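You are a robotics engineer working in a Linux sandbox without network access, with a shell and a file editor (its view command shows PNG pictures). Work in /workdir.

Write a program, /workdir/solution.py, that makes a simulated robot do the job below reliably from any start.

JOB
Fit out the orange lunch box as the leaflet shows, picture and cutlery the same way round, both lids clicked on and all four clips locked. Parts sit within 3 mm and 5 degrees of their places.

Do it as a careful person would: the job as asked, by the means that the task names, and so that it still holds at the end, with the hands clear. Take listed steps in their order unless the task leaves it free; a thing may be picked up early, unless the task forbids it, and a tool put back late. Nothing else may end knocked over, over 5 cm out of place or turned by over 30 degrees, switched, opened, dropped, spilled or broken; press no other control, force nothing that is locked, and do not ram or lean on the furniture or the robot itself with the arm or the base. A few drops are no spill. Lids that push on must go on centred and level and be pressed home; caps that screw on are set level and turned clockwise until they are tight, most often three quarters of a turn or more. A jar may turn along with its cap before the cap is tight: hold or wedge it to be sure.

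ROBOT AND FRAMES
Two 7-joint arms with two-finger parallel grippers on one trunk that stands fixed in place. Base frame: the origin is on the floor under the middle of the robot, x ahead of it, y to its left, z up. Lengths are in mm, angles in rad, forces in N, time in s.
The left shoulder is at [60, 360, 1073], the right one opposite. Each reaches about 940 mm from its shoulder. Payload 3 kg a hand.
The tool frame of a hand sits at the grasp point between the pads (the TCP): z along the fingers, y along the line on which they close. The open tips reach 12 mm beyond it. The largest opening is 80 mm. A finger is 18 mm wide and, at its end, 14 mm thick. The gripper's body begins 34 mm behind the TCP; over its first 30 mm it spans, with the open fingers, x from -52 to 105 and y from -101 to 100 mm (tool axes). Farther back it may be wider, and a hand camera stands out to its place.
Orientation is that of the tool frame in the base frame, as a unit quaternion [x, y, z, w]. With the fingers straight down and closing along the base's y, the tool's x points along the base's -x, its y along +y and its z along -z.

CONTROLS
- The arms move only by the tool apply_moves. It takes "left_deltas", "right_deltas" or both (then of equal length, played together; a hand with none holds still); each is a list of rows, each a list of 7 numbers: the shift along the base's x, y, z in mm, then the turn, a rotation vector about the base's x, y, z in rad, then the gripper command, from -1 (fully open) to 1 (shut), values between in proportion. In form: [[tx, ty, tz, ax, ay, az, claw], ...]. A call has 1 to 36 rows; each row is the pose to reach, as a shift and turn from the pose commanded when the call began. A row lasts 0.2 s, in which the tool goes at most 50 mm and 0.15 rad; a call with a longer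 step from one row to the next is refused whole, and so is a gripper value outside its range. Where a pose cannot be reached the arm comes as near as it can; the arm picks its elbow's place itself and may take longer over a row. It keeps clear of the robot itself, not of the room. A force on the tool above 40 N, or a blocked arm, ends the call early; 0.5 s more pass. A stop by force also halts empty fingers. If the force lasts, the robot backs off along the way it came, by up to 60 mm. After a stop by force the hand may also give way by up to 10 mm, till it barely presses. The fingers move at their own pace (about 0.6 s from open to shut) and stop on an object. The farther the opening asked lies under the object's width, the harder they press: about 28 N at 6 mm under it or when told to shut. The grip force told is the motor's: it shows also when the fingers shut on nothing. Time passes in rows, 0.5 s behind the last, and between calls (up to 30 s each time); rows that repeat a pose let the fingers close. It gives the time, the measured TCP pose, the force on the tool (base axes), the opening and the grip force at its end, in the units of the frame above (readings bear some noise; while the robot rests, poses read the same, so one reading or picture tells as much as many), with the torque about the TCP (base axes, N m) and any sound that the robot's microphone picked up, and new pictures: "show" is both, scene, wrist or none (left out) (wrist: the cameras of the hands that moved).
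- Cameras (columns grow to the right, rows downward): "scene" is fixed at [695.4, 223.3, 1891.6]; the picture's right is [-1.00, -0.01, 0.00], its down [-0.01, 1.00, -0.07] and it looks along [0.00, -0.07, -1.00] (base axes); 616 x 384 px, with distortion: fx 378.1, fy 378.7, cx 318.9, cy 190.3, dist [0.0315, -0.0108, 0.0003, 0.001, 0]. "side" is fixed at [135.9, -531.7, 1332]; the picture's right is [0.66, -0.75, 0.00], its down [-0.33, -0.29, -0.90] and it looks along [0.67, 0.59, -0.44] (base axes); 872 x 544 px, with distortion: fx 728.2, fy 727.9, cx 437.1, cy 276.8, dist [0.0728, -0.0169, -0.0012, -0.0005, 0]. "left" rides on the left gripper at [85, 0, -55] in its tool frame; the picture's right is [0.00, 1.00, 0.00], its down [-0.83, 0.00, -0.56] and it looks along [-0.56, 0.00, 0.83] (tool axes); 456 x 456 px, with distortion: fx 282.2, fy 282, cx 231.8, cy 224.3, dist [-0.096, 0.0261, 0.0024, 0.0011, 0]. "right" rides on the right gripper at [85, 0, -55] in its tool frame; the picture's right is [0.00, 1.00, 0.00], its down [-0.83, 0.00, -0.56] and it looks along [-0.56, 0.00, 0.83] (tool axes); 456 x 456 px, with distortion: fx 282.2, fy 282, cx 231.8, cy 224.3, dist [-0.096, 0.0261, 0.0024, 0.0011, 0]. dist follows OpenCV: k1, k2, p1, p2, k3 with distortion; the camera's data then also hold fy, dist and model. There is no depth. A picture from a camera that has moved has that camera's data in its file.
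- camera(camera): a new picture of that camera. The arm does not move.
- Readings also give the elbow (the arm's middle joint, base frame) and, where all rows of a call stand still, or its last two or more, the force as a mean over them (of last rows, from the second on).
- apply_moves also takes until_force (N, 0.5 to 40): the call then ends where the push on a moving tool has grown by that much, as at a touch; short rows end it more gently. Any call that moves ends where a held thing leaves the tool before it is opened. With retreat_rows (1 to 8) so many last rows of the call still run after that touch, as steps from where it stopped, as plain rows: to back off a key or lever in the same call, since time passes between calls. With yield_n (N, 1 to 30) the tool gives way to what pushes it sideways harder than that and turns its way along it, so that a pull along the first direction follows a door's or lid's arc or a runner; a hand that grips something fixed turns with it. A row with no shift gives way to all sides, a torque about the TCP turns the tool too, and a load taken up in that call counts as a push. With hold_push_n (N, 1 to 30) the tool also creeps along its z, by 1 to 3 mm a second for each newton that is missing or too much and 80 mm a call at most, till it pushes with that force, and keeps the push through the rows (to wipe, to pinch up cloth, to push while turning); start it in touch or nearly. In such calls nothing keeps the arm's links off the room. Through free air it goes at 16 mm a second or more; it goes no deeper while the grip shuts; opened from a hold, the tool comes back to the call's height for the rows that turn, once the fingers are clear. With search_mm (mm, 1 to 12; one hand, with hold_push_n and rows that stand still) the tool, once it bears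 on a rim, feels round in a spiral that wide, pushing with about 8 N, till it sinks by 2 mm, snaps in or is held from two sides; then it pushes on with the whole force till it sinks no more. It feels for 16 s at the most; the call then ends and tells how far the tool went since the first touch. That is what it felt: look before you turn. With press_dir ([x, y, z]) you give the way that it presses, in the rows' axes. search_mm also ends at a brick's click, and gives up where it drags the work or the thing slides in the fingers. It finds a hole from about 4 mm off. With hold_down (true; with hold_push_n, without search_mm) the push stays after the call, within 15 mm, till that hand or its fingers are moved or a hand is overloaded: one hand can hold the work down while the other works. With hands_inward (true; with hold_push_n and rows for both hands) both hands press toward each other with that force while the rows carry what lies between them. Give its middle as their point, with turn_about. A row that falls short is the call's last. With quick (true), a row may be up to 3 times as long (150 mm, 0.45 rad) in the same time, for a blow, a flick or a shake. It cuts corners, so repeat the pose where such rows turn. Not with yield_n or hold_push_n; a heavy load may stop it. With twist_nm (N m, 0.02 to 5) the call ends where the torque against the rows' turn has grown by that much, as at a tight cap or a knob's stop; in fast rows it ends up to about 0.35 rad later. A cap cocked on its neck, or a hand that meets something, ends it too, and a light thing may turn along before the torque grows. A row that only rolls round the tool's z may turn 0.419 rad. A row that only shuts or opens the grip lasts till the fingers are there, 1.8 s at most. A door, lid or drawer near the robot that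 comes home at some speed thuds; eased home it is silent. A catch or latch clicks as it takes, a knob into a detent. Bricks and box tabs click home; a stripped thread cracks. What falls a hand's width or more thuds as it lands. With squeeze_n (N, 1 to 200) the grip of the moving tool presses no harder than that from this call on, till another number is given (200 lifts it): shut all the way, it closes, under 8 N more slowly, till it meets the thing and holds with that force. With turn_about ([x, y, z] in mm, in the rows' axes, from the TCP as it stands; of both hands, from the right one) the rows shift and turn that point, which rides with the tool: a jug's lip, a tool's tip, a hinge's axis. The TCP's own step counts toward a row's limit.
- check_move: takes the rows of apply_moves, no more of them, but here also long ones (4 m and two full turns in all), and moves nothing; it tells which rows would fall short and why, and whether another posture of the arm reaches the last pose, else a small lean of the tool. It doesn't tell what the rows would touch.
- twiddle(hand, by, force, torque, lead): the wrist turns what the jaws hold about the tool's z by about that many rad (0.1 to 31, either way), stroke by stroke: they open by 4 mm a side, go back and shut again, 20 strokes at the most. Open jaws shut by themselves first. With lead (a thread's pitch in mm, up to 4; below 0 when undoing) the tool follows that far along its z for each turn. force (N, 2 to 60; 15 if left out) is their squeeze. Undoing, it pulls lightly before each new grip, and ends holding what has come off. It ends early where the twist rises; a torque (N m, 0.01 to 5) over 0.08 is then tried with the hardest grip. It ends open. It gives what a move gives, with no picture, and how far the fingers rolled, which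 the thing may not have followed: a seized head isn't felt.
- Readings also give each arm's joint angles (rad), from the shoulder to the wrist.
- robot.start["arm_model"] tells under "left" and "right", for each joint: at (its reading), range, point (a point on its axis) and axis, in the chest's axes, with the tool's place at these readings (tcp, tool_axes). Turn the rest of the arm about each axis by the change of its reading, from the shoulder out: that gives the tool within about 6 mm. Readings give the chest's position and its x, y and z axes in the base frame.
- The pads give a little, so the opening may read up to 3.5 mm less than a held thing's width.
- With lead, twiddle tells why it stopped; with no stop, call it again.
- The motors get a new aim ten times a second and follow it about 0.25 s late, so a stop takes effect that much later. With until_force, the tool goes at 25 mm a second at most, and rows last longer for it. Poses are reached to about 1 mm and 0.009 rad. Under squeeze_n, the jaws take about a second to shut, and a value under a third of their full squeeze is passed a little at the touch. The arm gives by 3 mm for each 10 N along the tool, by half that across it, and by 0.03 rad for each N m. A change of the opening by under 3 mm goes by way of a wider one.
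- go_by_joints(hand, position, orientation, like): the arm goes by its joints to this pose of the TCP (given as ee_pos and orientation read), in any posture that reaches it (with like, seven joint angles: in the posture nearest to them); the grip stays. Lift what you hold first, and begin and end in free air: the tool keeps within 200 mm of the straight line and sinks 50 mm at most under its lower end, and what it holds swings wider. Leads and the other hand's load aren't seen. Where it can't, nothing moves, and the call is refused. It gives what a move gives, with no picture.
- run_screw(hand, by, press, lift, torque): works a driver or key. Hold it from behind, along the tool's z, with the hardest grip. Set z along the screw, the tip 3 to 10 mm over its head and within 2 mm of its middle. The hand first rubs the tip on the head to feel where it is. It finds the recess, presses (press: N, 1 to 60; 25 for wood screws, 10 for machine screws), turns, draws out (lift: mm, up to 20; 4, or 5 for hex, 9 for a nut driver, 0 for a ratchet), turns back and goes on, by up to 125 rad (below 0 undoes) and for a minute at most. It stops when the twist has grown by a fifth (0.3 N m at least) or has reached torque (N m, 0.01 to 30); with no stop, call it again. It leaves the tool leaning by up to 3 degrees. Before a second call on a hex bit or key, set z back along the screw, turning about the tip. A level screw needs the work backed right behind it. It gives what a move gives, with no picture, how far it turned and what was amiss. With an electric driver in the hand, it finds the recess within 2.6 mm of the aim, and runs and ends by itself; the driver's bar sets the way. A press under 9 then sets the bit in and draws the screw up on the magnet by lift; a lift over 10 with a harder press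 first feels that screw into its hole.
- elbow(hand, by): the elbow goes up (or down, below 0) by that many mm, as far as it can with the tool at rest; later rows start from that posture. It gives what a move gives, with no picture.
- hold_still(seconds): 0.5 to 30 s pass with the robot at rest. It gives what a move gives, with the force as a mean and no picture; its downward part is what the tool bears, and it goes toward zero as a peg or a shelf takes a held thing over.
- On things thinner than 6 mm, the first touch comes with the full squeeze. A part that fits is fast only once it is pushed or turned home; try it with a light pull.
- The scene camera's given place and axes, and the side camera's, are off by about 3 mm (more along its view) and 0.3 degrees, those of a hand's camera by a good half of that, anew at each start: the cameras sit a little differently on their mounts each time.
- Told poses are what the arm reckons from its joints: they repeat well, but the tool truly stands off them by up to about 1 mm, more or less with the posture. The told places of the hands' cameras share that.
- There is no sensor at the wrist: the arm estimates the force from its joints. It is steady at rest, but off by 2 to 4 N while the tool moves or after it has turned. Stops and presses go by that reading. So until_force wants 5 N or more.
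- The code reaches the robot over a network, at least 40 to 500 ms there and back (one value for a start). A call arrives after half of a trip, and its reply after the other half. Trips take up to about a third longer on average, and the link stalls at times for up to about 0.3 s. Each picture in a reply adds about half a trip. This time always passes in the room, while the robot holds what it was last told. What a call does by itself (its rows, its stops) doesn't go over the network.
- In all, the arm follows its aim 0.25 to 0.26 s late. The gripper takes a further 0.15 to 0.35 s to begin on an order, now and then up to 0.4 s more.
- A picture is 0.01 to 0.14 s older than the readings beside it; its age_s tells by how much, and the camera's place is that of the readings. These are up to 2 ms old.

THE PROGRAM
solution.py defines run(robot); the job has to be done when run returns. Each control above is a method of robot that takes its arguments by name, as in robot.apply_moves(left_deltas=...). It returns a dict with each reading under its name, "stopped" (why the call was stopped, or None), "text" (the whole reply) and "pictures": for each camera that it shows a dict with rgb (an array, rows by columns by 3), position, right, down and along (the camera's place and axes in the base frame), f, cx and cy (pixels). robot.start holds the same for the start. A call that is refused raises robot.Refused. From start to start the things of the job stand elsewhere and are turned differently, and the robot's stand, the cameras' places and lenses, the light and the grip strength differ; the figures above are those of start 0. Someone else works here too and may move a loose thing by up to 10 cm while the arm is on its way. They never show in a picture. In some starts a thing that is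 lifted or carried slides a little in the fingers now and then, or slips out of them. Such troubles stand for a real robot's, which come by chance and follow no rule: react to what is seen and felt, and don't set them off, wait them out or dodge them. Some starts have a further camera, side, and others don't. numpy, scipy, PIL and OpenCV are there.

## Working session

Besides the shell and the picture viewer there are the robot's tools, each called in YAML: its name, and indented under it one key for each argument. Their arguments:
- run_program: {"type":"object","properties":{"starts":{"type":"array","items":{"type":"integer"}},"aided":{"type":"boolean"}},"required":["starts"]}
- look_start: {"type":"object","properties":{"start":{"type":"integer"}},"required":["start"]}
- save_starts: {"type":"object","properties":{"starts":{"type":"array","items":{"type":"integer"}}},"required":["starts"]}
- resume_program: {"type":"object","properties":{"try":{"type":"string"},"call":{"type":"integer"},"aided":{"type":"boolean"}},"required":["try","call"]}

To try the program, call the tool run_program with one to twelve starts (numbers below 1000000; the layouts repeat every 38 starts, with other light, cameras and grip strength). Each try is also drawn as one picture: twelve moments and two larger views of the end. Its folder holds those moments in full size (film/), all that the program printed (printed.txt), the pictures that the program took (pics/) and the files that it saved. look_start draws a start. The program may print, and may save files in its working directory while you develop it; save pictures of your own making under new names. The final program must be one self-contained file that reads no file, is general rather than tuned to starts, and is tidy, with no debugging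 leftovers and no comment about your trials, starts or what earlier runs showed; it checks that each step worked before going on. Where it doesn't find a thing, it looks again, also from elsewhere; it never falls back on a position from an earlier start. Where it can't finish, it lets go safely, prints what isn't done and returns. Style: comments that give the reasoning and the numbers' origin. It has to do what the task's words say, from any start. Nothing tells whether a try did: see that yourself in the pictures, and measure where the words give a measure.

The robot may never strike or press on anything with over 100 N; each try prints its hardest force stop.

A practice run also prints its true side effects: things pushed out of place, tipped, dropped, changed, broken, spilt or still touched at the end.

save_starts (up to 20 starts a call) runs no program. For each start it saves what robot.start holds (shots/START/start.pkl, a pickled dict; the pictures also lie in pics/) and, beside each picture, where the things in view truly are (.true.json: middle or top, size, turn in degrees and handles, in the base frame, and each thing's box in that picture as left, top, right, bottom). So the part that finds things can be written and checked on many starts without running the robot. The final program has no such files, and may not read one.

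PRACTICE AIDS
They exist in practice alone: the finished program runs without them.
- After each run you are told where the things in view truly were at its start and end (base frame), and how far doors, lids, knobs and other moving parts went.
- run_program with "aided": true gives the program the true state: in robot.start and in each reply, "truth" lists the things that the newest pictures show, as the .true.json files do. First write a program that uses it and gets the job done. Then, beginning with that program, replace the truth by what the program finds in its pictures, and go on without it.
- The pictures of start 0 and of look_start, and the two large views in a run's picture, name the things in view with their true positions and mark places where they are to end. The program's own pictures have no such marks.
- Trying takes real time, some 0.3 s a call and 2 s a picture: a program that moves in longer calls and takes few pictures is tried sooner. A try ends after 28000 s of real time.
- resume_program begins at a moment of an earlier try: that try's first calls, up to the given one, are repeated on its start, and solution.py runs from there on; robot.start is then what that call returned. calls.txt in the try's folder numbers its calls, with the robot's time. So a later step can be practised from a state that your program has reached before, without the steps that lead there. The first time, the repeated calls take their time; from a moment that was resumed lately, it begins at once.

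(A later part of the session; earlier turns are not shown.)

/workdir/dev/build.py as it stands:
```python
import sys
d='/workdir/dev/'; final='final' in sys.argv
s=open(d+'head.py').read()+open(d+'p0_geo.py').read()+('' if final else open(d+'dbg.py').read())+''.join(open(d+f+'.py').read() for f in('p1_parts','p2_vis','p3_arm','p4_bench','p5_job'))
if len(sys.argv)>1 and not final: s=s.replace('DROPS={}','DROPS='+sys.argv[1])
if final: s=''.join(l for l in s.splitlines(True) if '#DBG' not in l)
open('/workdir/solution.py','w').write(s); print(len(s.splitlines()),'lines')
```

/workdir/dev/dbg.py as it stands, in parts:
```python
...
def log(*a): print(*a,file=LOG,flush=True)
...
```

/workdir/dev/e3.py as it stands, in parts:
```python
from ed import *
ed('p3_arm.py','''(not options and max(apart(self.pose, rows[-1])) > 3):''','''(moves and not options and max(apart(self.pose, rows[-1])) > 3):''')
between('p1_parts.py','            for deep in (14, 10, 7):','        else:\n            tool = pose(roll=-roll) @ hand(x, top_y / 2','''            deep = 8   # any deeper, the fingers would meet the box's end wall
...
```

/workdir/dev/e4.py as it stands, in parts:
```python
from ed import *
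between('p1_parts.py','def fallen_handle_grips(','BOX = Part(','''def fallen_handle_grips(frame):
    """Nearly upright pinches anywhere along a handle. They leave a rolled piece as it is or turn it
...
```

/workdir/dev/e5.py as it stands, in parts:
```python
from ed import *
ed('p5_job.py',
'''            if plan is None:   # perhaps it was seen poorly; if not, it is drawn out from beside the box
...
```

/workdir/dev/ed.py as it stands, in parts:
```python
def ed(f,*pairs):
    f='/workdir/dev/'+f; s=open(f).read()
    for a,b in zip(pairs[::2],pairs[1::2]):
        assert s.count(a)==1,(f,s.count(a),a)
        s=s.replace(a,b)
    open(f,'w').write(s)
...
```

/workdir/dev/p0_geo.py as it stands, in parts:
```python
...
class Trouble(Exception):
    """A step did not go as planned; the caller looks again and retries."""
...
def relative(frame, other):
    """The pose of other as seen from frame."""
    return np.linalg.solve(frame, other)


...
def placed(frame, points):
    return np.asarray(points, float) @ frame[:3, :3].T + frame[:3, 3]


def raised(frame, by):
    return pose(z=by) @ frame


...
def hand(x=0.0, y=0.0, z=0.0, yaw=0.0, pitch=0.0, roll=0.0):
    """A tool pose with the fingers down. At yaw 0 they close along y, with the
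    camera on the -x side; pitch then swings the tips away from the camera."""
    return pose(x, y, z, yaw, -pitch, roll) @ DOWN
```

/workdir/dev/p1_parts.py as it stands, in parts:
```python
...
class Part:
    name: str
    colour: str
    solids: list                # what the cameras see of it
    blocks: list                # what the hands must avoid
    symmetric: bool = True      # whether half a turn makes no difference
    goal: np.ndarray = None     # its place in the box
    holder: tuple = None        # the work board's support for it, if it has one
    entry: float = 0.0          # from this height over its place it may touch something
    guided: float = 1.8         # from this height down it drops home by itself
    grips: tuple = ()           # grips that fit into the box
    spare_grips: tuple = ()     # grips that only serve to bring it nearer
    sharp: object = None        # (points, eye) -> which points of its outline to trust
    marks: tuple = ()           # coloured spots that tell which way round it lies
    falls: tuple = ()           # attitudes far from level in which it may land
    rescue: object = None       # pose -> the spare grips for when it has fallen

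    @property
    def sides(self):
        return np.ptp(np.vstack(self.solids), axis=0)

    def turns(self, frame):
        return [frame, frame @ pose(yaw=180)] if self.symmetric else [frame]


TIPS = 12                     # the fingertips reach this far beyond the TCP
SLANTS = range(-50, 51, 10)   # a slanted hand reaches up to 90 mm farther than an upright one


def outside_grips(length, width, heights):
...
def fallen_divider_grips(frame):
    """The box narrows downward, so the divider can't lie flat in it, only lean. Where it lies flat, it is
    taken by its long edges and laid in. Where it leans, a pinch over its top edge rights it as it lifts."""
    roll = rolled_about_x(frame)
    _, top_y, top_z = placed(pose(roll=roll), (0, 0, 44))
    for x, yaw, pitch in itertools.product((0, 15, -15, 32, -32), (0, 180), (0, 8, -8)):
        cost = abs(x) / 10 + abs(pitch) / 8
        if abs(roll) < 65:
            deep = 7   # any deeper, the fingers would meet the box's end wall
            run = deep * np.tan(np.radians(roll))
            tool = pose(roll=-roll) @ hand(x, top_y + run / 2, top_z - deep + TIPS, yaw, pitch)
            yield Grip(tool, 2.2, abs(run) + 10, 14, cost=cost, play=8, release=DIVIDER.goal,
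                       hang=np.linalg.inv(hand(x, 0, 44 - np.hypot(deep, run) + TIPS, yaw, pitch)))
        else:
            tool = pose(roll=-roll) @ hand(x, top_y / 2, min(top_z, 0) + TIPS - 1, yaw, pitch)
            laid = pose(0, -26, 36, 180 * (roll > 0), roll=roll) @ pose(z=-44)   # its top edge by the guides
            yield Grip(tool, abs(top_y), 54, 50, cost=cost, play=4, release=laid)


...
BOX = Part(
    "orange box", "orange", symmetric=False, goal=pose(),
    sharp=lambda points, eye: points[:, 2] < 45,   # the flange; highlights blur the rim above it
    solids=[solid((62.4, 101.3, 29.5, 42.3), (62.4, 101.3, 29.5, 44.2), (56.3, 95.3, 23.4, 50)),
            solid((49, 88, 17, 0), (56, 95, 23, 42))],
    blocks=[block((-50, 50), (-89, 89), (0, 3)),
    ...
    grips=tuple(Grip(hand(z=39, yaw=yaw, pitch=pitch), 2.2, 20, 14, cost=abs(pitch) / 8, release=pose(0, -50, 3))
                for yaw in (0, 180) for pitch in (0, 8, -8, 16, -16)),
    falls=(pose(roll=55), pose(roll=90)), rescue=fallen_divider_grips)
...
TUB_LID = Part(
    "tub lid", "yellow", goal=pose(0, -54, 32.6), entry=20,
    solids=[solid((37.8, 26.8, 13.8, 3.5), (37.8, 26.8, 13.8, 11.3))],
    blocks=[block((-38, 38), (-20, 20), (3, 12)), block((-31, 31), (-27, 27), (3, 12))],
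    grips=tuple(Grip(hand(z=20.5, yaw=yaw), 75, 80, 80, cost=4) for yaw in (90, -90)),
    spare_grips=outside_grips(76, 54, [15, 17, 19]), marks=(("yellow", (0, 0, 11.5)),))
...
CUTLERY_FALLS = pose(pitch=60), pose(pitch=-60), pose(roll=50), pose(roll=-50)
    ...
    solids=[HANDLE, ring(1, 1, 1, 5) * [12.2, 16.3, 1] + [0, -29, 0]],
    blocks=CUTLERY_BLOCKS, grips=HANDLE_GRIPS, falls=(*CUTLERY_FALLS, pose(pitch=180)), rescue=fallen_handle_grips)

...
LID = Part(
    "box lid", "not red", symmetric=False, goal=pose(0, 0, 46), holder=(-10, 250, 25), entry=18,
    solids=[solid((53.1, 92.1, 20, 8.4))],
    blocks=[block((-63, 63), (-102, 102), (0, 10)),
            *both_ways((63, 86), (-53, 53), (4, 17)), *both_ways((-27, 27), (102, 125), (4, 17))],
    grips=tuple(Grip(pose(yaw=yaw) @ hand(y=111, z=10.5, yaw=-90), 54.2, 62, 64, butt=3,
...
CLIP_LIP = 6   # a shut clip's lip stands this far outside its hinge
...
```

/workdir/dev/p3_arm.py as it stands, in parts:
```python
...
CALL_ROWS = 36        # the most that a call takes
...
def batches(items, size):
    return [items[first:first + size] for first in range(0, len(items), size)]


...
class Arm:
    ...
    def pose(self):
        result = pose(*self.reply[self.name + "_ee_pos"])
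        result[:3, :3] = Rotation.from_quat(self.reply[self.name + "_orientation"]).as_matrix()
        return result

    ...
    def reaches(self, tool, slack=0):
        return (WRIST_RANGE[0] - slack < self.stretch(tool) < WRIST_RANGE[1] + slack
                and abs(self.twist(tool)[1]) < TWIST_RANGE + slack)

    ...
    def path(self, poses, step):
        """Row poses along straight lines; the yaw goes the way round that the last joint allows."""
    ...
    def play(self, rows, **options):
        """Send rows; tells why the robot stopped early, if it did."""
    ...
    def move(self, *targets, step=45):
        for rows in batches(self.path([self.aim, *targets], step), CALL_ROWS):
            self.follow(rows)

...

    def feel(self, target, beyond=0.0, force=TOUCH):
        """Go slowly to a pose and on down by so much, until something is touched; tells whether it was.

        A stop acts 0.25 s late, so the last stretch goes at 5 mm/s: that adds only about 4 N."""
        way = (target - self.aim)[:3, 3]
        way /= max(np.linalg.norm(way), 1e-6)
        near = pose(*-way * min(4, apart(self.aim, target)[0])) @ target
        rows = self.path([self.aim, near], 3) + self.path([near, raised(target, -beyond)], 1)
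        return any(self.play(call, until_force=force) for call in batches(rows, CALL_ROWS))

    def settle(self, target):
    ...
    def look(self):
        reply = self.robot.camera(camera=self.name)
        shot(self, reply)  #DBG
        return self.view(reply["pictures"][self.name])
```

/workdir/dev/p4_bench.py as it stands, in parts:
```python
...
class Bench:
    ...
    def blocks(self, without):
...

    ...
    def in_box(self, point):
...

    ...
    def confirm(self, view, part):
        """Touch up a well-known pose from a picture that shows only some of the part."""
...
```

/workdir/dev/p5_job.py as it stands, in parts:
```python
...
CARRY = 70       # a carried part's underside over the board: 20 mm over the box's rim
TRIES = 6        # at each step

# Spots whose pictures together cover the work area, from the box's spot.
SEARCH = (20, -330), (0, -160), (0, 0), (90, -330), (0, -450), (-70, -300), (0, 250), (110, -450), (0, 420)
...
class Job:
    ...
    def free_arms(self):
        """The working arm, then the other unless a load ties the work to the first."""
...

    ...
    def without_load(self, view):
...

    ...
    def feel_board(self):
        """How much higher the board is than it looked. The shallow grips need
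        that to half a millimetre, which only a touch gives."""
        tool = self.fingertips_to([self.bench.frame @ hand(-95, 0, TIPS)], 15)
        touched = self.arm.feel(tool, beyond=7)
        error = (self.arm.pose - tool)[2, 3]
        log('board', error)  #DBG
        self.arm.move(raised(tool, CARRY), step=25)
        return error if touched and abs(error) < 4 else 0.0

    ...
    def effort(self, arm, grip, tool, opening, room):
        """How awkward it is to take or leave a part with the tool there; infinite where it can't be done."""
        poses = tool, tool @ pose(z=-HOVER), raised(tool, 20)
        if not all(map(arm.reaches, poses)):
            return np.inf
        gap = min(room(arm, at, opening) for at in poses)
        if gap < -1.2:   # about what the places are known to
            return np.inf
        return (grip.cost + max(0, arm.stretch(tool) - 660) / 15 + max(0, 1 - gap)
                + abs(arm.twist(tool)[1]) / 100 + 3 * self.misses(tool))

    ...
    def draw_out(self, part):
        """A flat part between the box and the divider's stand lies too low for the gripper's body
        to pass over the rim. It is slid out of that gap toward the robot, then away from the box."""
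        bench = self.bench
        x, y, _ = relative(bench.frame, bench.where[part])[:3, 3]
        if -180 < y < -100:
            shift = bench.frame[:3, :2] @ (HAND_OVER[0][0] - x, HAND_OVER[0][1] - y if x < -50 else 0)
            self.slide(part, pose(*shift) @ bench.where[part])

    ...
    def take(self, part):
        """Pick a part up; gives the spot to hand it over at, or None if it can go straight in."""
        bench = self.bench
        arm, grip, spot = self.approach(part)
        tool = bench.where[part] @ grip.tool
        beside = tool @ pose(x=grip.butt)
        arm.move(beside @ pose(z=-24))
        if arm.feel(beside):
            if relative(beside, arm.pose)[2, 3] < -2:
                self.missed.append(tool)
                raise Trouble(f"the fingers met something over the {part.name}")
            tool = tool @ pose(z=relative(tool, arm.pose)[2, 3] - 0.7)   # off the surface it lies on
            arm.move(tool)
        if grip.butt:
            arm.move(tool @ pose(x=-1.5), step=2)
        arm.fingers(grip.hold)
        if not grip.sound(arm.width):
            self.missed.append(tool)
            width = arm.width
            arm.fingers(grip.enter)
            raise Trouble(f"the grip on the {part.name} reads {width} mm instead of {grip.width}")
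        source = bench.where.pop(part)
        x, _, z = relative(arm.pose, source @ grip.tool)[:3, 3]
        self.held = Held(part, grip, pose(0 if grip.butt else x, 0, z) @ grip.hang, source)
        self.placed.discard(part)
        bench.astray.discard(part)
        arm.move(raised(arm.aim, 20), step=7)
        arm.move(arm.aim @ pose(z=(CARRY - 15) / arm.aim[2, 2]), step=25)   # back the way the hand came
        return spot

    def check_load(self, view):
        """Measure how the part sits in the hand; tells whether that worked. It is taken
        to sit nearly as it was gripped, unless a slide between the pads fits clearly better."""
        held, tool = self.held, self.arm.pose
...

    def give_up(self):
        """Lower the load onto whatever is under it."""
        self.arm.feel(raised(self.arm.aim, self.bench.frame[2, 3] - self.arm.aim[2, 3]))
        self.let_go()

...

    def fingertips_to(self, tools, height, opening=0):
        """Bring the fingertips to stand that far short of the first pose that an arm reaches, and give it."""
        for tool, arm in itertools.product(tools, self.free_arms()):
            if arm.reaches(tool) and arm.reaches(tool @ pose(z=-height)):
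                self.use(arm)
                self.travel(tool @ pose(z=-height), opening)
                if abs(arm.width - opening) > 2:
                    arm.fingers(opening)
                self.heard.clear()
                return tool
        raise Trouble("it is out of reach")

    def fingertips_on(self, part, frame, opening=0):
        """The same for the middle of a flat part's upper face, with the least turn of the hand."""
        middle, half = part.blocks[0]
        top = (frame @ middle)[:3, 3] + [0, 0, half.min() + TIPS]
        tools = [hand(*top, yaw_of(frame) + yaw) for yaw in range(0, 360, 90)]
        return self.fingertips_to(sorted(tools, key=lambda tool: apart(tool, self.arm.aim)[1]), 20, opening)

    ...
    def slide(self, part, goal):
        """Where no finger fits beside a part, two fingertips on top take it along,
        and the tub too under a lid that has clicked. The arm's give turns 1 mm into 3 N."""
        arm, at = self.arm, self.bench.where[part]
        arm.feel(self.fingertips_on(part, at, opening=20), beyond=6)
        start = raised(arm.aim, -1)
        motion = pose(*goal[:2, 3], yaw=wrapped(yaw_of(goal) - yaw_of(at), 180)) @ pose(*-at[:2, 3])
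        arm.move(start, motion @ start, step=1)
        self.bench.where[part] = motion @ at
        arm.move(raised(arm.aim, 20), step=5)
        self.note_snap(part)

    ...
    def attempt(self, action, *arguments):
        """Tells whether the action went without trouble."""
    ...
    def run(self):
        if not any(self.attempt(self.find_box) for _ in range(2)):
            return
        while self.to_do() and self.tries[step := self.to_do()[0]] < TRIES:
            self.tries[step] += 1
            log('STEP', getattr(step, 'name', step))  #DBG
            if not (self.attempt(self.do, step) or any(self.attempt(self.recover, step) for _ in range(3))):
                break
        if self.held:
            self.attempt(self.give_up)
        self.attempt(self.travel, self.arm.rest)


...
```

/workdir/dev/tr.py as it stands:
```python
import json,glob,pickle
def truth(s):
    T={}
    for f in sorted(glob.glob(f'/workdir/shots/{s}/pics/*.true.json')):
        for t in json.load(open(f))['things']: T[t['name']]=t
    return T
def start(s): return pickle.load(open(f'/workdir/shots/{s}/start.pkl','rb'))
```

```bash
cd /workdir/dev && ./sh 054_start123 divider div 16; echo; ./lg 054_start123 | grep -E "STEP|LOOK.*box |TROUBLE" | sed -E 's/.*LOOK ([0-9]+).*\| (box [^|]*).*/\2/' | uniq | tail -22 | tr '\n' ';'; echo; echo ---125; ./sh 054_start125 divider div 12; echo ---126; ./sh 054_start126 divider div 14;  ./lg 054_start126 | grep -E "STEP|LOOK.*box |TROUBLE" | sed -E 's/.*LOOK ([0-9]+).*\| (box [^|]*).*/\2/' | uniq | head -30 | tr '\n' ';'; echo; echo ---120; ./lg 054_start120 | grep -B9 -A1 "TROUBLE.*40 N" | sed 's/| div.*| spoon/spoon/; s/| fork.*//' | cut -c1-170
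```

```text
STEP divider
 L1 div 780 25 791 y0 t0 
PLAN divider left [0 0 39. 0 -8. 0.] 2.2 None
TROUBLE TEST DROP
 L3 div 781 77 791 y1 t10 
 triangulate divider 0.98 (([-3.6, -110.5, 0.4, -9.6, -0.6, 0.8]), (10.0))
STEP divider
 triangulate divider 0.96 (([-3.6, -110.8, 0.4, -9.5, -0.3, 0.9]), (10.0))
 L10 div 780 56 770 y-7 t90 
 triangulate divider 0.70 (([-4.1, -106.5, 1.5, 89.7, -0.1, 0.]), (90.0))
 L13 div 780 56 770 y204 t90 
 triangulate divider 0.90 (([-3.6, -106.5, 0.7, 89.3, -0.1, -0.1]), (89.0))
 L16 div 760 56 770 y204 t90 
 triangulate divider 0.90 (([-24.8, -106.7, 1.4, 89.8, 0.6, 0.5]), (90.0))
 L19 div 739 56 770 y203 t90 
 triangulate divider 0.94 (([-45.6, -106.2, 0.6, 89.3, 0.5, 0.9]), (89.0))

box 810 204 794 y-24 t0;box 809 204 794 y-25 t0;STEP fork;box 809 204 794 y-25 t0;TROUBLE TEST DROP;box 809 204 794 y-25 t0;STEP fork;box 809 204 794 y-25 t0;box 809 204 794 y-24 t0;STEP spoon;box 809 204 794 y-24 t0;TROUBLE neither hand can take the spoon as it lies;box 809 204 794 y-24 t0;STEP spoon;box 809 204 794 y-24 t0;TROUBLE neither hand can take the spoon as it lies;box 809 204 794 y-24 t0;STEP spoon;box 809 204 794 y-24 t0;TROUBLE neither hand can take the spoon as it lies;box 809 204 794 y-24 t0;STEP spoon;
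---125
STEP divider
 L1 div 780 -25 791 y0 t0 
PLAN divider left [0 0 39. 0 -16. 0.] 2.2 None
TROUBLE TEST DROP
 L3 div 785 79 787 y0 t52 
 triangulate divider 0.90 (([1.5, -38.5, 0.8, 52. , -0.2, 0.3]), (52.0))
 still divider 1.00
 triangulate divider 0.93 (([0.7, -38.3, 1.7, 51.4, -0.2, 0.3]), (51.0))
STEP divider
 triangulate divider 0.96 (([0.8, -38.2, 2.9, 51.3, -0.2, 0.3]), (51.0))
 triangulate divider 0.95 (([0.6, -38.3, 3. , 51.4, -0.2, 0.3]), (51.0))
 triangulate divider 0.97 (([0.6, -38.2, 2.8, 51.2, -0.1, 0.3]), (51.0))
---126
STEP divider
 L1 div 730 25 791 y0 t0 
PLAN divider left [0 0 39. 0 0 0.] 2.2 None
TROUBLE TEST DROP
 L3 div 730 64 770 y93 t90 
 triangulate divider 0.96 (([-1.4, -99.9, 0.6, 91.1, -7.7, -6.1]), (91.0))
 still divider 0.99
 triangulate divider 0.65 None
STEP divider
 triangulate divider 0.65 None
 triangulate divider 0.97 (([-1.3, -100.4, -0.4, 87.3, -6.9, -6.6]), (88.0))
 triangulate divider 0.96 (([-1.6, -99.6, 0.2, 89.8, -7.5, -6.2]), (90.0))
 triangulate divider 0.97 (([-1.6, -99.7, 0.2, 89.7, -7.4, -6.3]), (90.0))
 triangulate divider 0.96 (([-1.3, -99.6, 0 , 90.1, -7.5, -6.2]), (90.0))
box 735 185 794 y0 t0;STEP divider;box 735 185 794 y0 t0;TROUBLE TEST DROP;box 735 185 794 y0 t0;STEP divider;box 735 185 794 y0 t0;TROUBLE neither hand can take the divider as it lies;box 735 185 794 y0 t0;STEP divider;box 735 185 794 y0 t0;TROUBLE neither hand can take the divider as it lies;box 735 185 794 y0 t0;STEP divider;STEP tub;box 735 185 794 y0 t0;STEP tub lid;box 735 185 794 y0 t0;TROUBLE TEST DROP;box 735 185 794 y0 t0;STEP tub lid;box 735 185 794 y0 t0;STEP fork;box 735 185 794 y0 t0;TROUBLE TEST DROP;box 735 185 794 y0 t0;STEP fork;box 735 185 794 y0 t0;TROUBLE the fingers met something over the fork;box 735 185 794 y0 t0;
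---120
 417.4 l [-78. -142.2 93.2] e37 yaw -89.8 [0.1 -0.2] err [-0.2 0.3 0.2] F 0.3 0.1 0.6 w 17.8 0.1
 418.2 l [-78. -142.2 93.2] e37 yaw -89.8 [0.1 -0.2] err [-0.2 0.3 0.2] F 0.3 -0.1 0.7 w 17.8 0.1
 LOOK 40 spoon 647 -150 784 y0 t0 
 measure fork free 0.96 flat 0.91 seen 1.00 [-78.1 -157. 0 0 0 0.2] free-flat [0 -4.1 -5.6 -7.4 0 0.1]
 420.6 l [-78.7 -146.2 28.5] e36 yaw -89.7 [0.1 -0.1] err [-0.6 -0.2 0.1] F -0.6 -1.3 -0.7 w 19.8 0.1
 421.5 l [-78.8 -146.2 28.5] e36 yaw -89.7 [0.1 -0.1] err [-0.1 0 0.] F -0.6 -1.3 -0.4 w 19.8 0.1
 422.4 l [-78.8 -146.2 28.5] e36 yaw -89.7 [0.1 -0.1] err [-0.1 0 0.] F -0.7 -1.6 -0.4 w 19.8 0.0
 425.1 l [-77.3 -146.1 12.1] e35 yaw -89.7 [0.1 -0.1] err [0.8 -0.1 9.7] F 0.4 1.7 1.0 w 19.8 0.0 TOUCH11
 428.5 l [-75.5 -156.8 12.1] e36 yaw -89.7 [0.1 -0.1] err [-1.3 8.2 1.] F 0.6 2.1 1.4 w 19.6 0.0 stopped in row 15 (left hand): the force on the tool passed its limit at 
TROUBLE the left arm did not get there: stopped in row 15 (left hand): the force on the tool passed its limit at 40 N (the readings are from after the stop); the commande
 429.3 l [-75.2 -156.3 11.9] e36 yaw -89.7 [0.1 -0.1] err [0.3 0.5 -0.2] F 1.2 0.9 -0.3 w 19.8 0.5
```

```bash
cd /workdir/dev && ./lg 054_start126 | grep -B22 -A3 "TROUBLE the spoon doesn" | sed 's/| div.*| spoon/spoon/; s/| fork.*| box/box/; s/np.float64//' | cut -c1-150; cat plans.py | head -40
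```

```text
 LOOK 277 spoon 669 10 805 y25 t85 | fork 617 30 797 y11 t7 | tlid 664 -54 825 y186 t7 | lid 725 435 799 y0 t0
PLAN spoon left [0 16. 10 0 0 -90.] 8.8 None
 2632.8 l [-57. 164.9 153.6] e-7 yaw -36.6 [-2. -0.5] err [-0.7 -0.1 -0.6] F -0.4 -1.5 0.5 w 17.6 0.0
 2635.6 l [-110.9 -88.7 118.4] e12 yaw -73.4 [-5. -0.7] err [0.8 0.9 0.4] F -0.9 0.1 0.0 w 17.6 0.1
 2636.6 l [-121.3 -130.9 112.] e16 yaw -79.2 [-4.8 -0.9] err [-0.3 1.2 0.] F -1.8 -0.9 -0.3 w 17.6 0.0
 LOOK 278 spoon 669 10 805 y25 t85 box 643 -3 805 y11 t7
 measure spoon free 0.82 flat 0.51 seen 1.00 [-118.2 -160.4 0 0 0 9.5] free-flat [0.9 5.9 25.6 -3.6 0 1.]
 measure spoon free 0.77 flat 0.42 seen 1.00 [-120.2 -148.8 0 0 0 8.5] free-flat [1. -1.5 27.6 -6.8 -0.1 2.2]
 measure spoon free 0.83 flat 0.51 seen 1.00 [-118.3 -160.4 0 0 0 9.6] free-flat [1. 5.1 24.5 -4.2 0 1.]
 measure spoon free 0.63 flat 0.42 seen 1.00 [-120.3 -148.8 0 0 0 8.7] free-flat [0.7 7.7 26.8 -8.7 -0.1 1.9]
 measure spoon free 0.65 flat 0.49 seen 1.00 [-117.5 -165.7 0 0 0 10.4] free-flat [1.1 -4.6 24.5 3.7 0.1 -0.2]
 measure spoon free 0.62 flat 0.32 seen 1.00 [-119.7 -144.9 0 0 0 12.5] free-flat [-0.2 4.3 27.2 -8.1 0 -1.9]
 measure spoon free 0.47 flat 0.54 seen 1.00 [-114.1 -176.6 0 0 0 9.8] free-flat [0 4.3 28.5 -5.5 0.1 0.8]
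 2639.3 l [-121.3 -137.2 57.4] e18 yaw -79.4 [-4.2 -0.6] err [0.1 0 0.1] F 0.1 -0.8 -0.2 w 17.6 0.0
 2642.2 l [-120.6 -138.8 33.6] e19 yaw -79.4 [-4.2 -0.6] err [0.5 0.1 0.3] F 0.3 -0.3 -0.6 w 17.6 0.0
 2643.7 l [-120.8 -138.8 33.6] e19 yaw -79.4 [-4.2 -0.6] err [0.3 0.1 0.3] F 0.7 -1.6 -0.2 w 9.2 31.2
 2645.0 l [-121.1 -138.8 53.4] e19 yaw -79.4 [-4.2 -0.6] err [0 0.1 0.1] F 0.8 -0.1 0.0 w 9.2 31.1
 2646.5 l [-121.5 -135.9 108.3] e17 yaw -79.4 [-4.2 -0.6] err [0.2 -1. -0.] F 0.5 0.0 -0.4 w 9.2 31.3
 2648.5 l [-16.7 5.6 102.6] e14 yaw -86.3 [-1. -0.6] err [-0.1 -0.4 0.3] F -0.5 -1.8 1.7 w 9.2 30.5
 2650.0 l [19. 53.4 100.9] e13 yaw -89.4 [-0.3 -0.] err [0.5 0.4 0.6] F -1.5 -0.3 -0.5 w 9.2 30.8
 LOOK 279 spoon 670 10 805 y25 t85 box 643 -3 805 y11 t7
 in hand spoon 0.00 slid 0.26 [0 0 0 0 0 0.] [9. 1.3 -12.2 -4.4 -10.1 3.3]
TROUBLE the spoon doesn't sit in the hand as it should
 2651.5 l [18.7 53. 100.6] e13 yaw -89.4 [-0.2 -0.] err [0.1 -0.1 0.2] F -1.5 -1.0 1.1 w 9.2 31.3
 2654.1 l [-86.3 -91.5 102.6] e15 yaw -81.7 [-3.1 -0.6] err [-0.1 -0.6 -0.2] F 0.8 -1.1 1.5 w 9.2 31.6
 2655.3 l [-120.6 -138.1 103.6] e17 yaw -79.7 [-4.2 -0.8] err [0.5 0.8 -0.] F 0.9 -0.5 0.7 w 9.2 30.8
from mock import *
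def main(n):
    m=M(n); j=Job(m); b=j.bench; b.frame=m.B; b.where=dict(m.W); out=[]
    for part in PARTS:
        for k in range(3):
            p=j.plan(part)
            if p is None: out.append(part.name+':NONE'); break
            arm,g,spot=p; j.arm=arm
            if part in (TUB,TUB_LID) : out.append('%s%d'%(arm.name[0],(part.grips+part.spare_grips).index(g))+('' if spot is None else '>%d,%d,%d'%tuple(to_vector(relative(b.frame,spot))[[0,1,5]].round())))
            else: out.append(arm.name[0].upper()+str(part.grips.index(g)))
            if spot is None: break
            b.where[part]=spot
        b.where[part]=b.where[BOX]@part.goal
    print(n,*out,flush=True)
for n in map(int,sys.argv[1:]): main(n)
```

```bash
cd /workdir/dev && ./sh 054_start126 spoon spoon 14; ./lg 054_start126 | awk '/^STEP spoon/{n++} n>=1' | grep -E "LOOK|measure spoon|PLAN|INSPECT spoon" | sed -E 's/^ LOOK ([0-9]+).*/L\1/' | awk '/^L/{l=$0; next} /measure/{if($4>0.7||$6>0.7)print l,$0; next} {print l,$0}' | head -14 | cut -c1-150
```

```text
STEP spoon
 L221 spoon 697 -100 784 y0 t0 
PLAN spoon left [0 16. 10 0 0 -90.] 8.8 None
TROUBLE TEST DROP
 L231 spoon 746 205 790 y-40 t50 
 triangulate spoon 0.94 (([13.6, 18. , 16.8, 2.8, -49.2, -45.7]), (48.0))
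 still spoon 0.95
 triangulate spoon 0.88 (([13.8, 18.2, 17.2, 2.5, -48.7, -45.5]), (47.0))
STEP spoon
PLAN spoon left [5.6 28. 7.7 -34.4 34.4 -85.1] 7 [-88. -180 11. 0 -24. -0.]
 still spoon 0.81
 L248 spoon 647 6 859 y-2 t70 
 in hand spoon 0.19 slid 0.60 [-0.1 -3.8 -0.5 0.4 0.3 -1.3] [2.2 2.3 5.7 -30.3 -2.6 4.4]
 L249 spoon 669 10 805 y25 t85 
L229 PLAN spoon left [0 16. 10 0 0 -90.] 8.8 None
L230  measure spoon free 0.99 flat 0.98 seen 1.00 [-38.1 -285.2 12. 0 0 -0.1] free-flat [0 0.2 0.6 -0.8 0.1 -0.]
L234 INSPECT spoon 19.7 mm 67.6 deg [-5.5 -18.7 -3. 2.5 -49.3 -46.2]
L237 INSPECT spoon 19.6 mm 67.2 deg [-5.2 -18.7 -2.8 2.2 -48.7 -46.2]
L246 PLAN spoon left [5.6 28. 7.7 -34.4 34.4 -85.1] 7 [-88. -180 11. 0 -24. -0.]
L257 PLAN spoon left [0 16. 10 0 0 -90.] 8.8 None
L264  measure spoon free 0.80 flat 0.76 seen 0.77 [-114.3 -140.9 0 0 0 11.6] free-flat [-4.4 -6.5 14.9 8.8 0.4 2.9]
L264  measure spoon free 0.80 flat 0.76 seen 0.76 [-114.4 -140.6 0 0 0 11.6] free-flat [-3.6 -4.8 12.2 11. 0.2 3.6]
L264  measure spoon free 0.79 flat 0.78 seen 0.78 [-114.3 -141. 0 0 0 11.6] free-flat [-5.1 -8.6 17.3 4.9 0.4 1.8]
L264  measure spoon free 0.60 flat 0.76 seen 0.68 [-114.4 -140.3 0 0 0 11.6] free-flat [-4.5 3.5 14.8 8.8 0 3.3]
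L264  measure spoon free 0.72 flat 0.20 seen 1.00 [-60.9 -164.1 0 0 0 24.7] free-flat [-1.8 -3.4 20.9 17.1 -10.5 0.1]
L267 PLAN spoon left [0 4. 13. 0 0 -90.] 7 [-88. -195. 0 0 0 -0.]
L268  measure spoon free 0.71 flat 0.36 seen 0.97 [-120.4 -145.8 0 0 0 7.7] free-flat [2. -2.8 21.6 -0.1 0.1 2.9]
L268  measure spoon free 0.86 flat 0.44 seen 0.93 [-118.6 -157.2 0 0 0 9.8] free-flat [2.2 1.6 23.7 -5. 0 0.9]
```

```bash
cd /workdir/dev && cat > e6.py <<'EOF'
from ed import *
ed('p1_parts.py','(0, 15, -15, 32, -32), (0, 180), (0, 8, -8)):','(0, 15, -15, 32, -32), (0, 180), DIVIDER_SLANTS):',
'for pitch in (0, 8, -8, 16, -16)),','for pitch in DIVIDER_SLANTS),',
'''than an upright one
''','''than an upright one
DIVIDER_SLANTS = 0, 8, -8, 16, -16   # any more, and the gripper's body would meet the box's rim
''',
'''falls=(*CUTLERY_FALLS, pose(pitch=180)), rescue=fallen_handle_grips)''','''falls=(*CUTLERY_FALLS, pose(pitch=180)), rescue=fallen_handle_grips,
    marks=(("not blue", (0, 0, 3)), ("not orange", (0, -29, 5))))   # the fork and the box's rim are light too''',
'# coloured spots that tell which way round it lies','# spots whose colours tell it from look-alikes, or which way round it lies')
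ed('p5_job.py',
'''TRIES = 6        # at each step
''','''TRIES = 6        # at each step
SLACK = 1.2      # a hand may seem to overlap a thing by this much; places are known no better
''',
'''        gap = min(room(arm, at, opening) for at in poses)
        if gap < -1.2:   # about what the places are known to
            return np.inf
''','''        gap = min(room(arm, at, opening) for at in poses)
        if gap < -SLACK or room(arm, tool, grip.width) < -SLACK:   # nor may they catch something as they shut
            return np.inf
''',
'self.fingertips_to([self.bench.frame @ hand(-95, 0, TIPS)], 15)','self.fingertips_to(None, [self.bench.frame @ hand(-95, 0, TIPS)], 15)',
'''    def fingertips_to(self, tools, height, opening=0):
        """Bring the fingertips to stand that far short of the first pose that an arm reaches, and give it."""
        for tool, arm in itertools.product(tools, self.free_arms()):
            if arm.reaches(tool) and arm.reaches(tool @ pose(z=-height)):
''','''    def fingertips_to(self, part, tools, height, opening=0):
        """Bring the fingertips to stand that far short of the first of these
        poses that an arm reaches with nothing but the part in the way, and give it."""
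        room = self.room(part)
        for tool, arm in itertools.product(tools, self.free_arms()):
            if arm.reaches(tool) and arm.reaches(tool @ pose(z=-height)) and room(arm, tool, opening) > -SLACK:
                log('  tips room %.1f' % room(arm, tool, opening))  #DBG
''',
'raise Trouble("it is out of reach")','raise Trouble("the fingertips can\'t get there")',
'self.fingertips_to(sorted(tools,','self.fingertips_to(part, sorted(tools,',
'''        tool = self.fingertips_to(
            [hand(*placed(hinge, (CLIP_LIP + 0.7 + bulk, aside, -16.5)), yaw, pitch) @ pose(z=-TIPS)
             for pitch in range(0, 21, 2) for aside in (0, 15, -15)], 37)
''','''        tools = [hand(*placed(hinge, (CLIP_LIP + 0.7 + bulk, aside, -16.5)), yaw, pitch) @ pose(z=-TIPS)
                 for pitch in range(0, 21, 2) for aside in (0, 15, -15)]
        tool = self.fingertips_to(LID, tools, 37)
''',
'''        x, y, _ = relative(bench.frame, bench.where[part])[:3, 3]
        if -180 < y < -100:''','''        x, y, _ = relative(bench.frame, bench.where[part] @ part.blocks[0][0])[:3, 3]
        if -160 < y < -100:''',
'''        """Where no finger fits beside a part, two fingertips on top take it along,
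        and the tub too under a lid that has clicked. The arm's give turns 1 mm into 3 N."""''',
'''        """Where no finger fits beside a part, the fingertips on top take it along, and the tub too
        under a lid that has clicked; spread apart, they also turn it. The arm's give turns 1 mm into 3 N."""''',
'''self.fingertips_on(part, at, opening=20), beyond=6)''','''self.fingertips_on(part, at, opening=20 if part is TUB_LID else 0), beyond=6)''',
'''        arm.move(start, motion @ start, step=1)
        self.bench.where[part] = motion @ at
''','''        arm.creep(arm.path([arm.aim, start, motion @ start], 1), force=15)
        self.bench.where[part] = motion @ at
''',
'''# back the way the hand came
        return spot''','''# back the way the hand came
        if part is not LID and bench.in_box(source[:3, 3]) and not bench.confirm(self.without_load(arm.look()), BOX):
            self.missed.append(tool)
            self.lower()
            raise Trouble(f"the box came along with the {part.name}")
        return spot''',
'def give_up(self):','def lower(self):','self.attempt(self.give_up)','self.attempt(self.lower)',
'"""Lower the load onto whatever is under it."""','"""Lower the load onto whatever is under it, and let go."""')
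ed('p3_arm.py','''    def feel(self''','''    def creep(self, rows, force):
        """Follow rows until the push on the tool has grown by so much; tells whether it has."""
        return any(self.play(call, until_force=force) for call in batches(rows, CALL_ROWS))

    def feel(self''',
'''        rows = self.path([self.aim, near], 3) + self.path([near, raised(target, -beyond)], 1)
        return any(self.play(call, until_force=force) for call in batches(rows, CALL_ROWS))
''','''        return self.creep(self.path([self.aim, near], 3) + self.path([near, raised(target, -beyond)], 1), force)
''')
EOF
python3 e6.py; python3 build.py; cat mock.py | head -60; (python3 plans.py $(seq 0 18) > pa.txt &  python3 plans.py $(seq 19 37) > pb.txt; wait); cat pa.txt pb.txt | diff - plans_after.txt
```

```text
1551 lines
"""Kinematic stand-in with flat-shaded pictures, for finding slips in the logic."""
import runpy,sys,os,time,numpy as np,cv2
from tr import *
os.makedirs('/tmp/mock',exist_ok=True); os.chdir('/tmp/mock')
globals().update({k:v for k,v in runpy.run_path('/workdir/solution.py').items() if not k.startswith('__')})
NAMES={BOX:('orange lunch box',25),LID:('balloon lunch box lid',5),DIVIDER:('lunch box divider',22),TUB:('pickle tub',16),TUB_LID:('pickle tub lid',6),FORK:('small fork',2),SPOON:('small spoon',3)}
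COL={BOX:(200,110,20),LID:(170,200,210),DIVIDER:(210,200,195),TUB:(40,130,40),TUB_LID:(210,180,20),FORK:(40,100,190),SPOON:(210,200,195)}
A0=np.array([[0,1,0],[-.8265,0,-.5629],[-.5629,0,.8265]])
def truepose(n):
    TT=truth(n); b=np.array(TT['lunch box work board']['centre'])+[20,0,-10]; B=pose(*b); W={BOX:B}
    for p in PARTS:
        if p.holder: W[p]=B@pose(*p.holder); continue
        t=TT[NAMES[p][0]]; c=np.array(t['centre'])-b; tl=t['tilt']
        v=[tl,0,0] if abs(c[1]+380)<abs(c[0]-85) else [0,tl,0]
        W[p]=from_vector(np.r_[t['centre'],v])@pose(yaw=t['yaw']+90)@pose(z=-NAMES[p][1])
    return W
class M:
    class Refused(Exception): pass
    def __init__(s,n,hook=None):
        s.s=dict(start(n)); s.W=truepose(n); s.B=s.W[BOX].copy(); s.held={}; s.calls=0; s.pics=0; s.hook=hook; s.snap=set(); s.clips=set()
        s.T={h:pose(*s.s[h+'_ee_pos'])@DOWN for h in('left','right')}; s.w={h:80. for h in s.T}
        s.fixed={c:p for c,p in s.s['pictures'].items() if c not in s.T}
        s.start=dict(s.s,pictures={c:s.pic(c) for c in s.s['pictures']})
    def pic(s,c):
        if c in s.T:
            T=s.T[c]; A=A0@T[:3,:3].T; p=dict(position=placed(T,CAMERA_AT+[1,-1,1.5]),right=A[0],down=A[1],along=A[2],f=282,cx=228,cy=228,rgb=np.zeros((456,456,3),np.uint8))
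        else: p=dict(s.fixed[c],dist=[0]*5)
        v=View(p); H,W=p['rgb'].shape[:2]; im=np.full((H*3,W*3,3),(90,75,60),np.uint8)
        def fill(pts,F,col):
            P=placed(F,pts); z=(P-v.eye)@v.axes[2]-15
            if z.min()<0: P=np.array([a+(b-a)*za/(za-zb) for a,za in zip(P,z) for b,zb in zip(P,z) if za>0>zb]+list(P[z>0]))
            if len(P)>2: cv2.fillConvexPoly(im,cv2.convexHull(np.int32(np.round((v.project(P)-20+.5)*3-.5))),col)
        fill(corners(block((-125,85),(-380,380),(-1,0))),s.B,(100,105,108))
        for part in sorted(s.W,key=lambda q:-1e9 if q is BOX else placed(s.W[q],np.vstack(q.solids))[:,2].max()):
            F=s.W[part]
            if part is LID:
                for k,b in zip([None,'far clip','near clip','left clip','right clip'],part.blocks):
                    if k not in s.clips: fill(corners(b),F,(200,30,25))
            if part is DIVIDER: fill(solid((50.3,1.4,.1,43.7),(45,1.4,.1,0)),F,(140,135,130) if lean(F)<45 else COL[part])
            for so in (SEEN_IN_HAND[part] if part in (FORK,SPOON) and F[2,3]>800 else part).solids: fill(so,F,COL[part])
            if part is TUB_LID: fill(so,F,(150,128,14)); fill(so[so[:,2]>10],F,COL[part])
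            if part is BOX:
                for b in CRADLES: fill(corners(b),F,(150,75,10))
            for col,pt in part.marks: fill(ring(12,12,12,0)+pt,F,dict(red=(200,30,25),green=(40,130,40),yellow=(210,180,20))[col])
        if c in s.T:
            w=s.w[c]/2
            for sg in(1,-1):
                fill(corners(block((-9,9),sorted((sg*(w+9.3),sg*(w+14))),(-20,10))),T,(170,170,170)); fill(corners(block((-9,9),sorted((sg*w,sg*(w+9.3))),(-4.1,10))),T,(30,30,30))
        im=cv2.GaussianBlur(cv2.resize(im,(W,H),interpolation=cv2.INTER_AREA),(0,0),.6)
        return dict(p,rgb=im)
    def camera(s,camera): s.pics+=1; return dict(pictures={camera:s.pic(camera)},text='',stopped=None)
    def floor(s,part,F):
        b=Bench(s.B); b.where[BOX]=s.W[BOX]; return b.level(part,F[:3,3])
    def elbow(s,hand,by): return dict(s.s)
    def apply_moves(s,until_force=None,**k):
        s.calls+=1; s.s=dict(s.s,stopped=None,text='')
        for h in s.T:
            r=k.get(h+'_deltas')
            if r is None: continue
            r=np.array([[0]*7]+r); assert len(r)<=37,len(r); assert abs(r[:,6]).max()<=1
0a1,38
> 0 L1 r0>-88,-180,90 l1 r434>-88,-150,-90 l0 L1 R2 L3 L0
> 1 L0 r122>-60,-165,-60 l0 l1 L1 L1 L0
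> 2 L0 l0 r182>-75,-150,-150 l0 L1 L1 L0
> 3 L0 r1 r17>-75,-150,30 l1 L1 L1 L0
> 4 L3 r12>-88,-150,90 l1 r17>-88,-150,30 l1 R2 L3 R2 L3 L0
> 5 L0 r0 r17>-75,-195,30 l1 L1 L1 L0
> 6 L0 r2 r518>-88,-150,180 l0 L1 L1 L0
> 7 L0 r0 r1 L1 L1 L0
> 8 L0 r3 r0 L1 L1 L0
> 9 L1 r67>-88,-180,-90 l0 r353>-88,-180,0 l1 L1 R2 L3 L0
> 10 L0 r0 r485>-88,-150,180 l0 L1 L1 L0
> 11 L3 r11>-88,-150,90 l1 r431>-88,-150,-90 l0 R2 L3 R2 L3 L0
> 12 L0 r9>-88,-180,90 l1 r449>-88,-180,180 l0 L1 L1 L0
> 13 L0 r663>-60,-195,150 l1 r182>-75,-150,-150 l0 L1 L1 L0
> 14 L0 r1 r446>-60,-195,150 r1 L1 R2 L3 L0
> 15 L1 r12>-88,-180,90 l1 r23>-75,-150,30 l1 L1 R2 L3 L0
> 16 L0 r0 r17>-75,-195,30 l1 L1 L1 L0
> 17 L3 r11>-88,-150,90 l1 r35>-88,-150,150 l0 R2 L3 R2 L3 L0
> 18 L1 r12>-88,-180,90 l1 r446>-88,-180,180 l0 L1 R2 L3 L0
> 19 L0 l0 r56>-75,-150,30 l1 L1 L1 L0
> 20 L0 r10>-88,-150,90 l1 r182>-75,-195,-150 l0 L1 R2 L3 L0
> 21 L0 l0 r23>-75,-150,30 l1 L1 L1 L0
> 22 L0 r144>-60,-180,-30 l0 r183>-75,-150,-150 l0 L1 L1 L0
> 23 L0 l0 r179>-75,-165,-150 l0 L1 L1 L0
> 24 L0 l0 r0 L1 L1 L0
> 25 L0 r0 r1 L1 L1 L0
> 26 L0 r8>-88,-180,90 l1 r23>-75,-150,30 l1 L1 L1 L0
> 27 L0 r175>-60,-195,150 l1 r347>-88,-150,0 l1 L1 L1 L0
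> 28 L0 r0 r1 L1 R2 L3 L0
> 29 L0 r0 r0 L1 L1 L0
> 30 L0 r1 r0 L1 R2 L3 L0
> 31 L0 r12>-88,-180,90 l1 r179>-75,-150,-150 l0 L1 L1 L0
> 32 L0 r0 r20>-75,-195,30 l1 L1 L1 L0
> 33 L0 r0>-88,-195,90 l1 r464>-88,-165,-120 l0 L1 R2 L3 L0
> 34 L1 r12>-88,-180,90 l1 r170>-88,-180,0 l1 L1 R2 L3 L0
> 35 L0 r248>-88,-150,150 l1 r455>-88,-195,150 l0 L1 R2 L3 L0
> 36 L0 r10>-88,-180,90 l1 r17>-75,-150,30 l1 L1 L1 L0
> 37 L3 r123>-88,-150,-60 l0 r182>-88,-150,-150 l0 R2 L3 R2 L3 L0Traceback (most recent call last):
  File "/workdir/dev/plans.py", line 15, in <module>
    for n in map(int,sys.argv[1:]): main(n)
                                    ~~~~^^^
  File "/workdir/dev/plans.py", line 3, in main
    m=M(n); j=Job(m); b=j.bench; b.frame=m.B; b.where=dict(m.W); out=[]
  File "/workdir/dev/mock.py", line 23, in __init__
    s.start=dict(s.s,pictures={c:s.pic(c) for c in s.s['pictures']})
                                 ~~~~~^^^
  File "/workdir/dev/mock.py", line 44, in pic
    for col,pt in part.marks: fill(ring(12,12,12,0)+pt,F,dict(red=(200,30,25),green=(40,130,40),yellow=(210,180,20))[col])
                                                         ~~~~~~~~~~~~~~~~~~~~~~~~~~~~~~~~~~~~~~~~~~~~~~~~~~~~~~~~~~~^^^^^
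KeyError: 'not blue'
Traceback (most recent call last):
  File "/workdir/dev/plans.py", line 15, in <module>
    for n in map(int,sys.argv[1:]): main(n)
                                    ~~~~^^^
  File "/workdir/dev/plans.py", line 3, in main
    m=M(n); j=Job(m); b=j.bench; b.frame=m.B; b.where=dict(m.W); out=[]
  File "/workdir/dev/mock.py", line 23, in __init__
    s.start=dict(s.s,pictures={c:s.pic(c) for c in s.s['pictures']})
                                 ~~~~~^^^
  File "/workdir/dev/mock.py", line 44, in pic
    for col,pt in part.marks: fill(ring(12,12,12,0)+pt,F,dict(red=(200,30,25),green=(40,130,40),yellow=(210,180,20))[col])
                                                         ~~~~~~~~~~~~~~~~~~~~~~~~~~~~~~~~~~~~~~~~~~~~~~~~~~~~~~~~~~~^^^^^
KeyError: 'not blue'
```

```bash
cd /workdir/dev && sed -i "s/for col,pt in part.marks: fill/for col,pt in [m for m in part.marks if m[0][:3]!='not']: fill/" mock.py; (python3 plans.py $(seq 0 18) > pa.txt &  python3 plans.py $(seq 19 37) > pb.txt; wait); cat pa.txt pb.txt | diff - plans_after.txt | head -20; (python3 mock.py 4 | tail -2; grep "tips room" /tmp/mock/log.txt | tr '\n' ' ')
```

```text
Not done: right clip
4 divider 0.6 tub 0.2 tub lid 0.3 fork 0.1 spoon 0.0 box lid 0.4 calls 280 pics 37 12 s
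  tips room 0.0   tips room 9.6   tips room 11.8   tips room 8.7   tips room 5.0   tips room 7.0   tips room 7.1   tips room 7.0   tips room 7.0   tips room 7.0   tips room 7.0   tips room 7.0 
```

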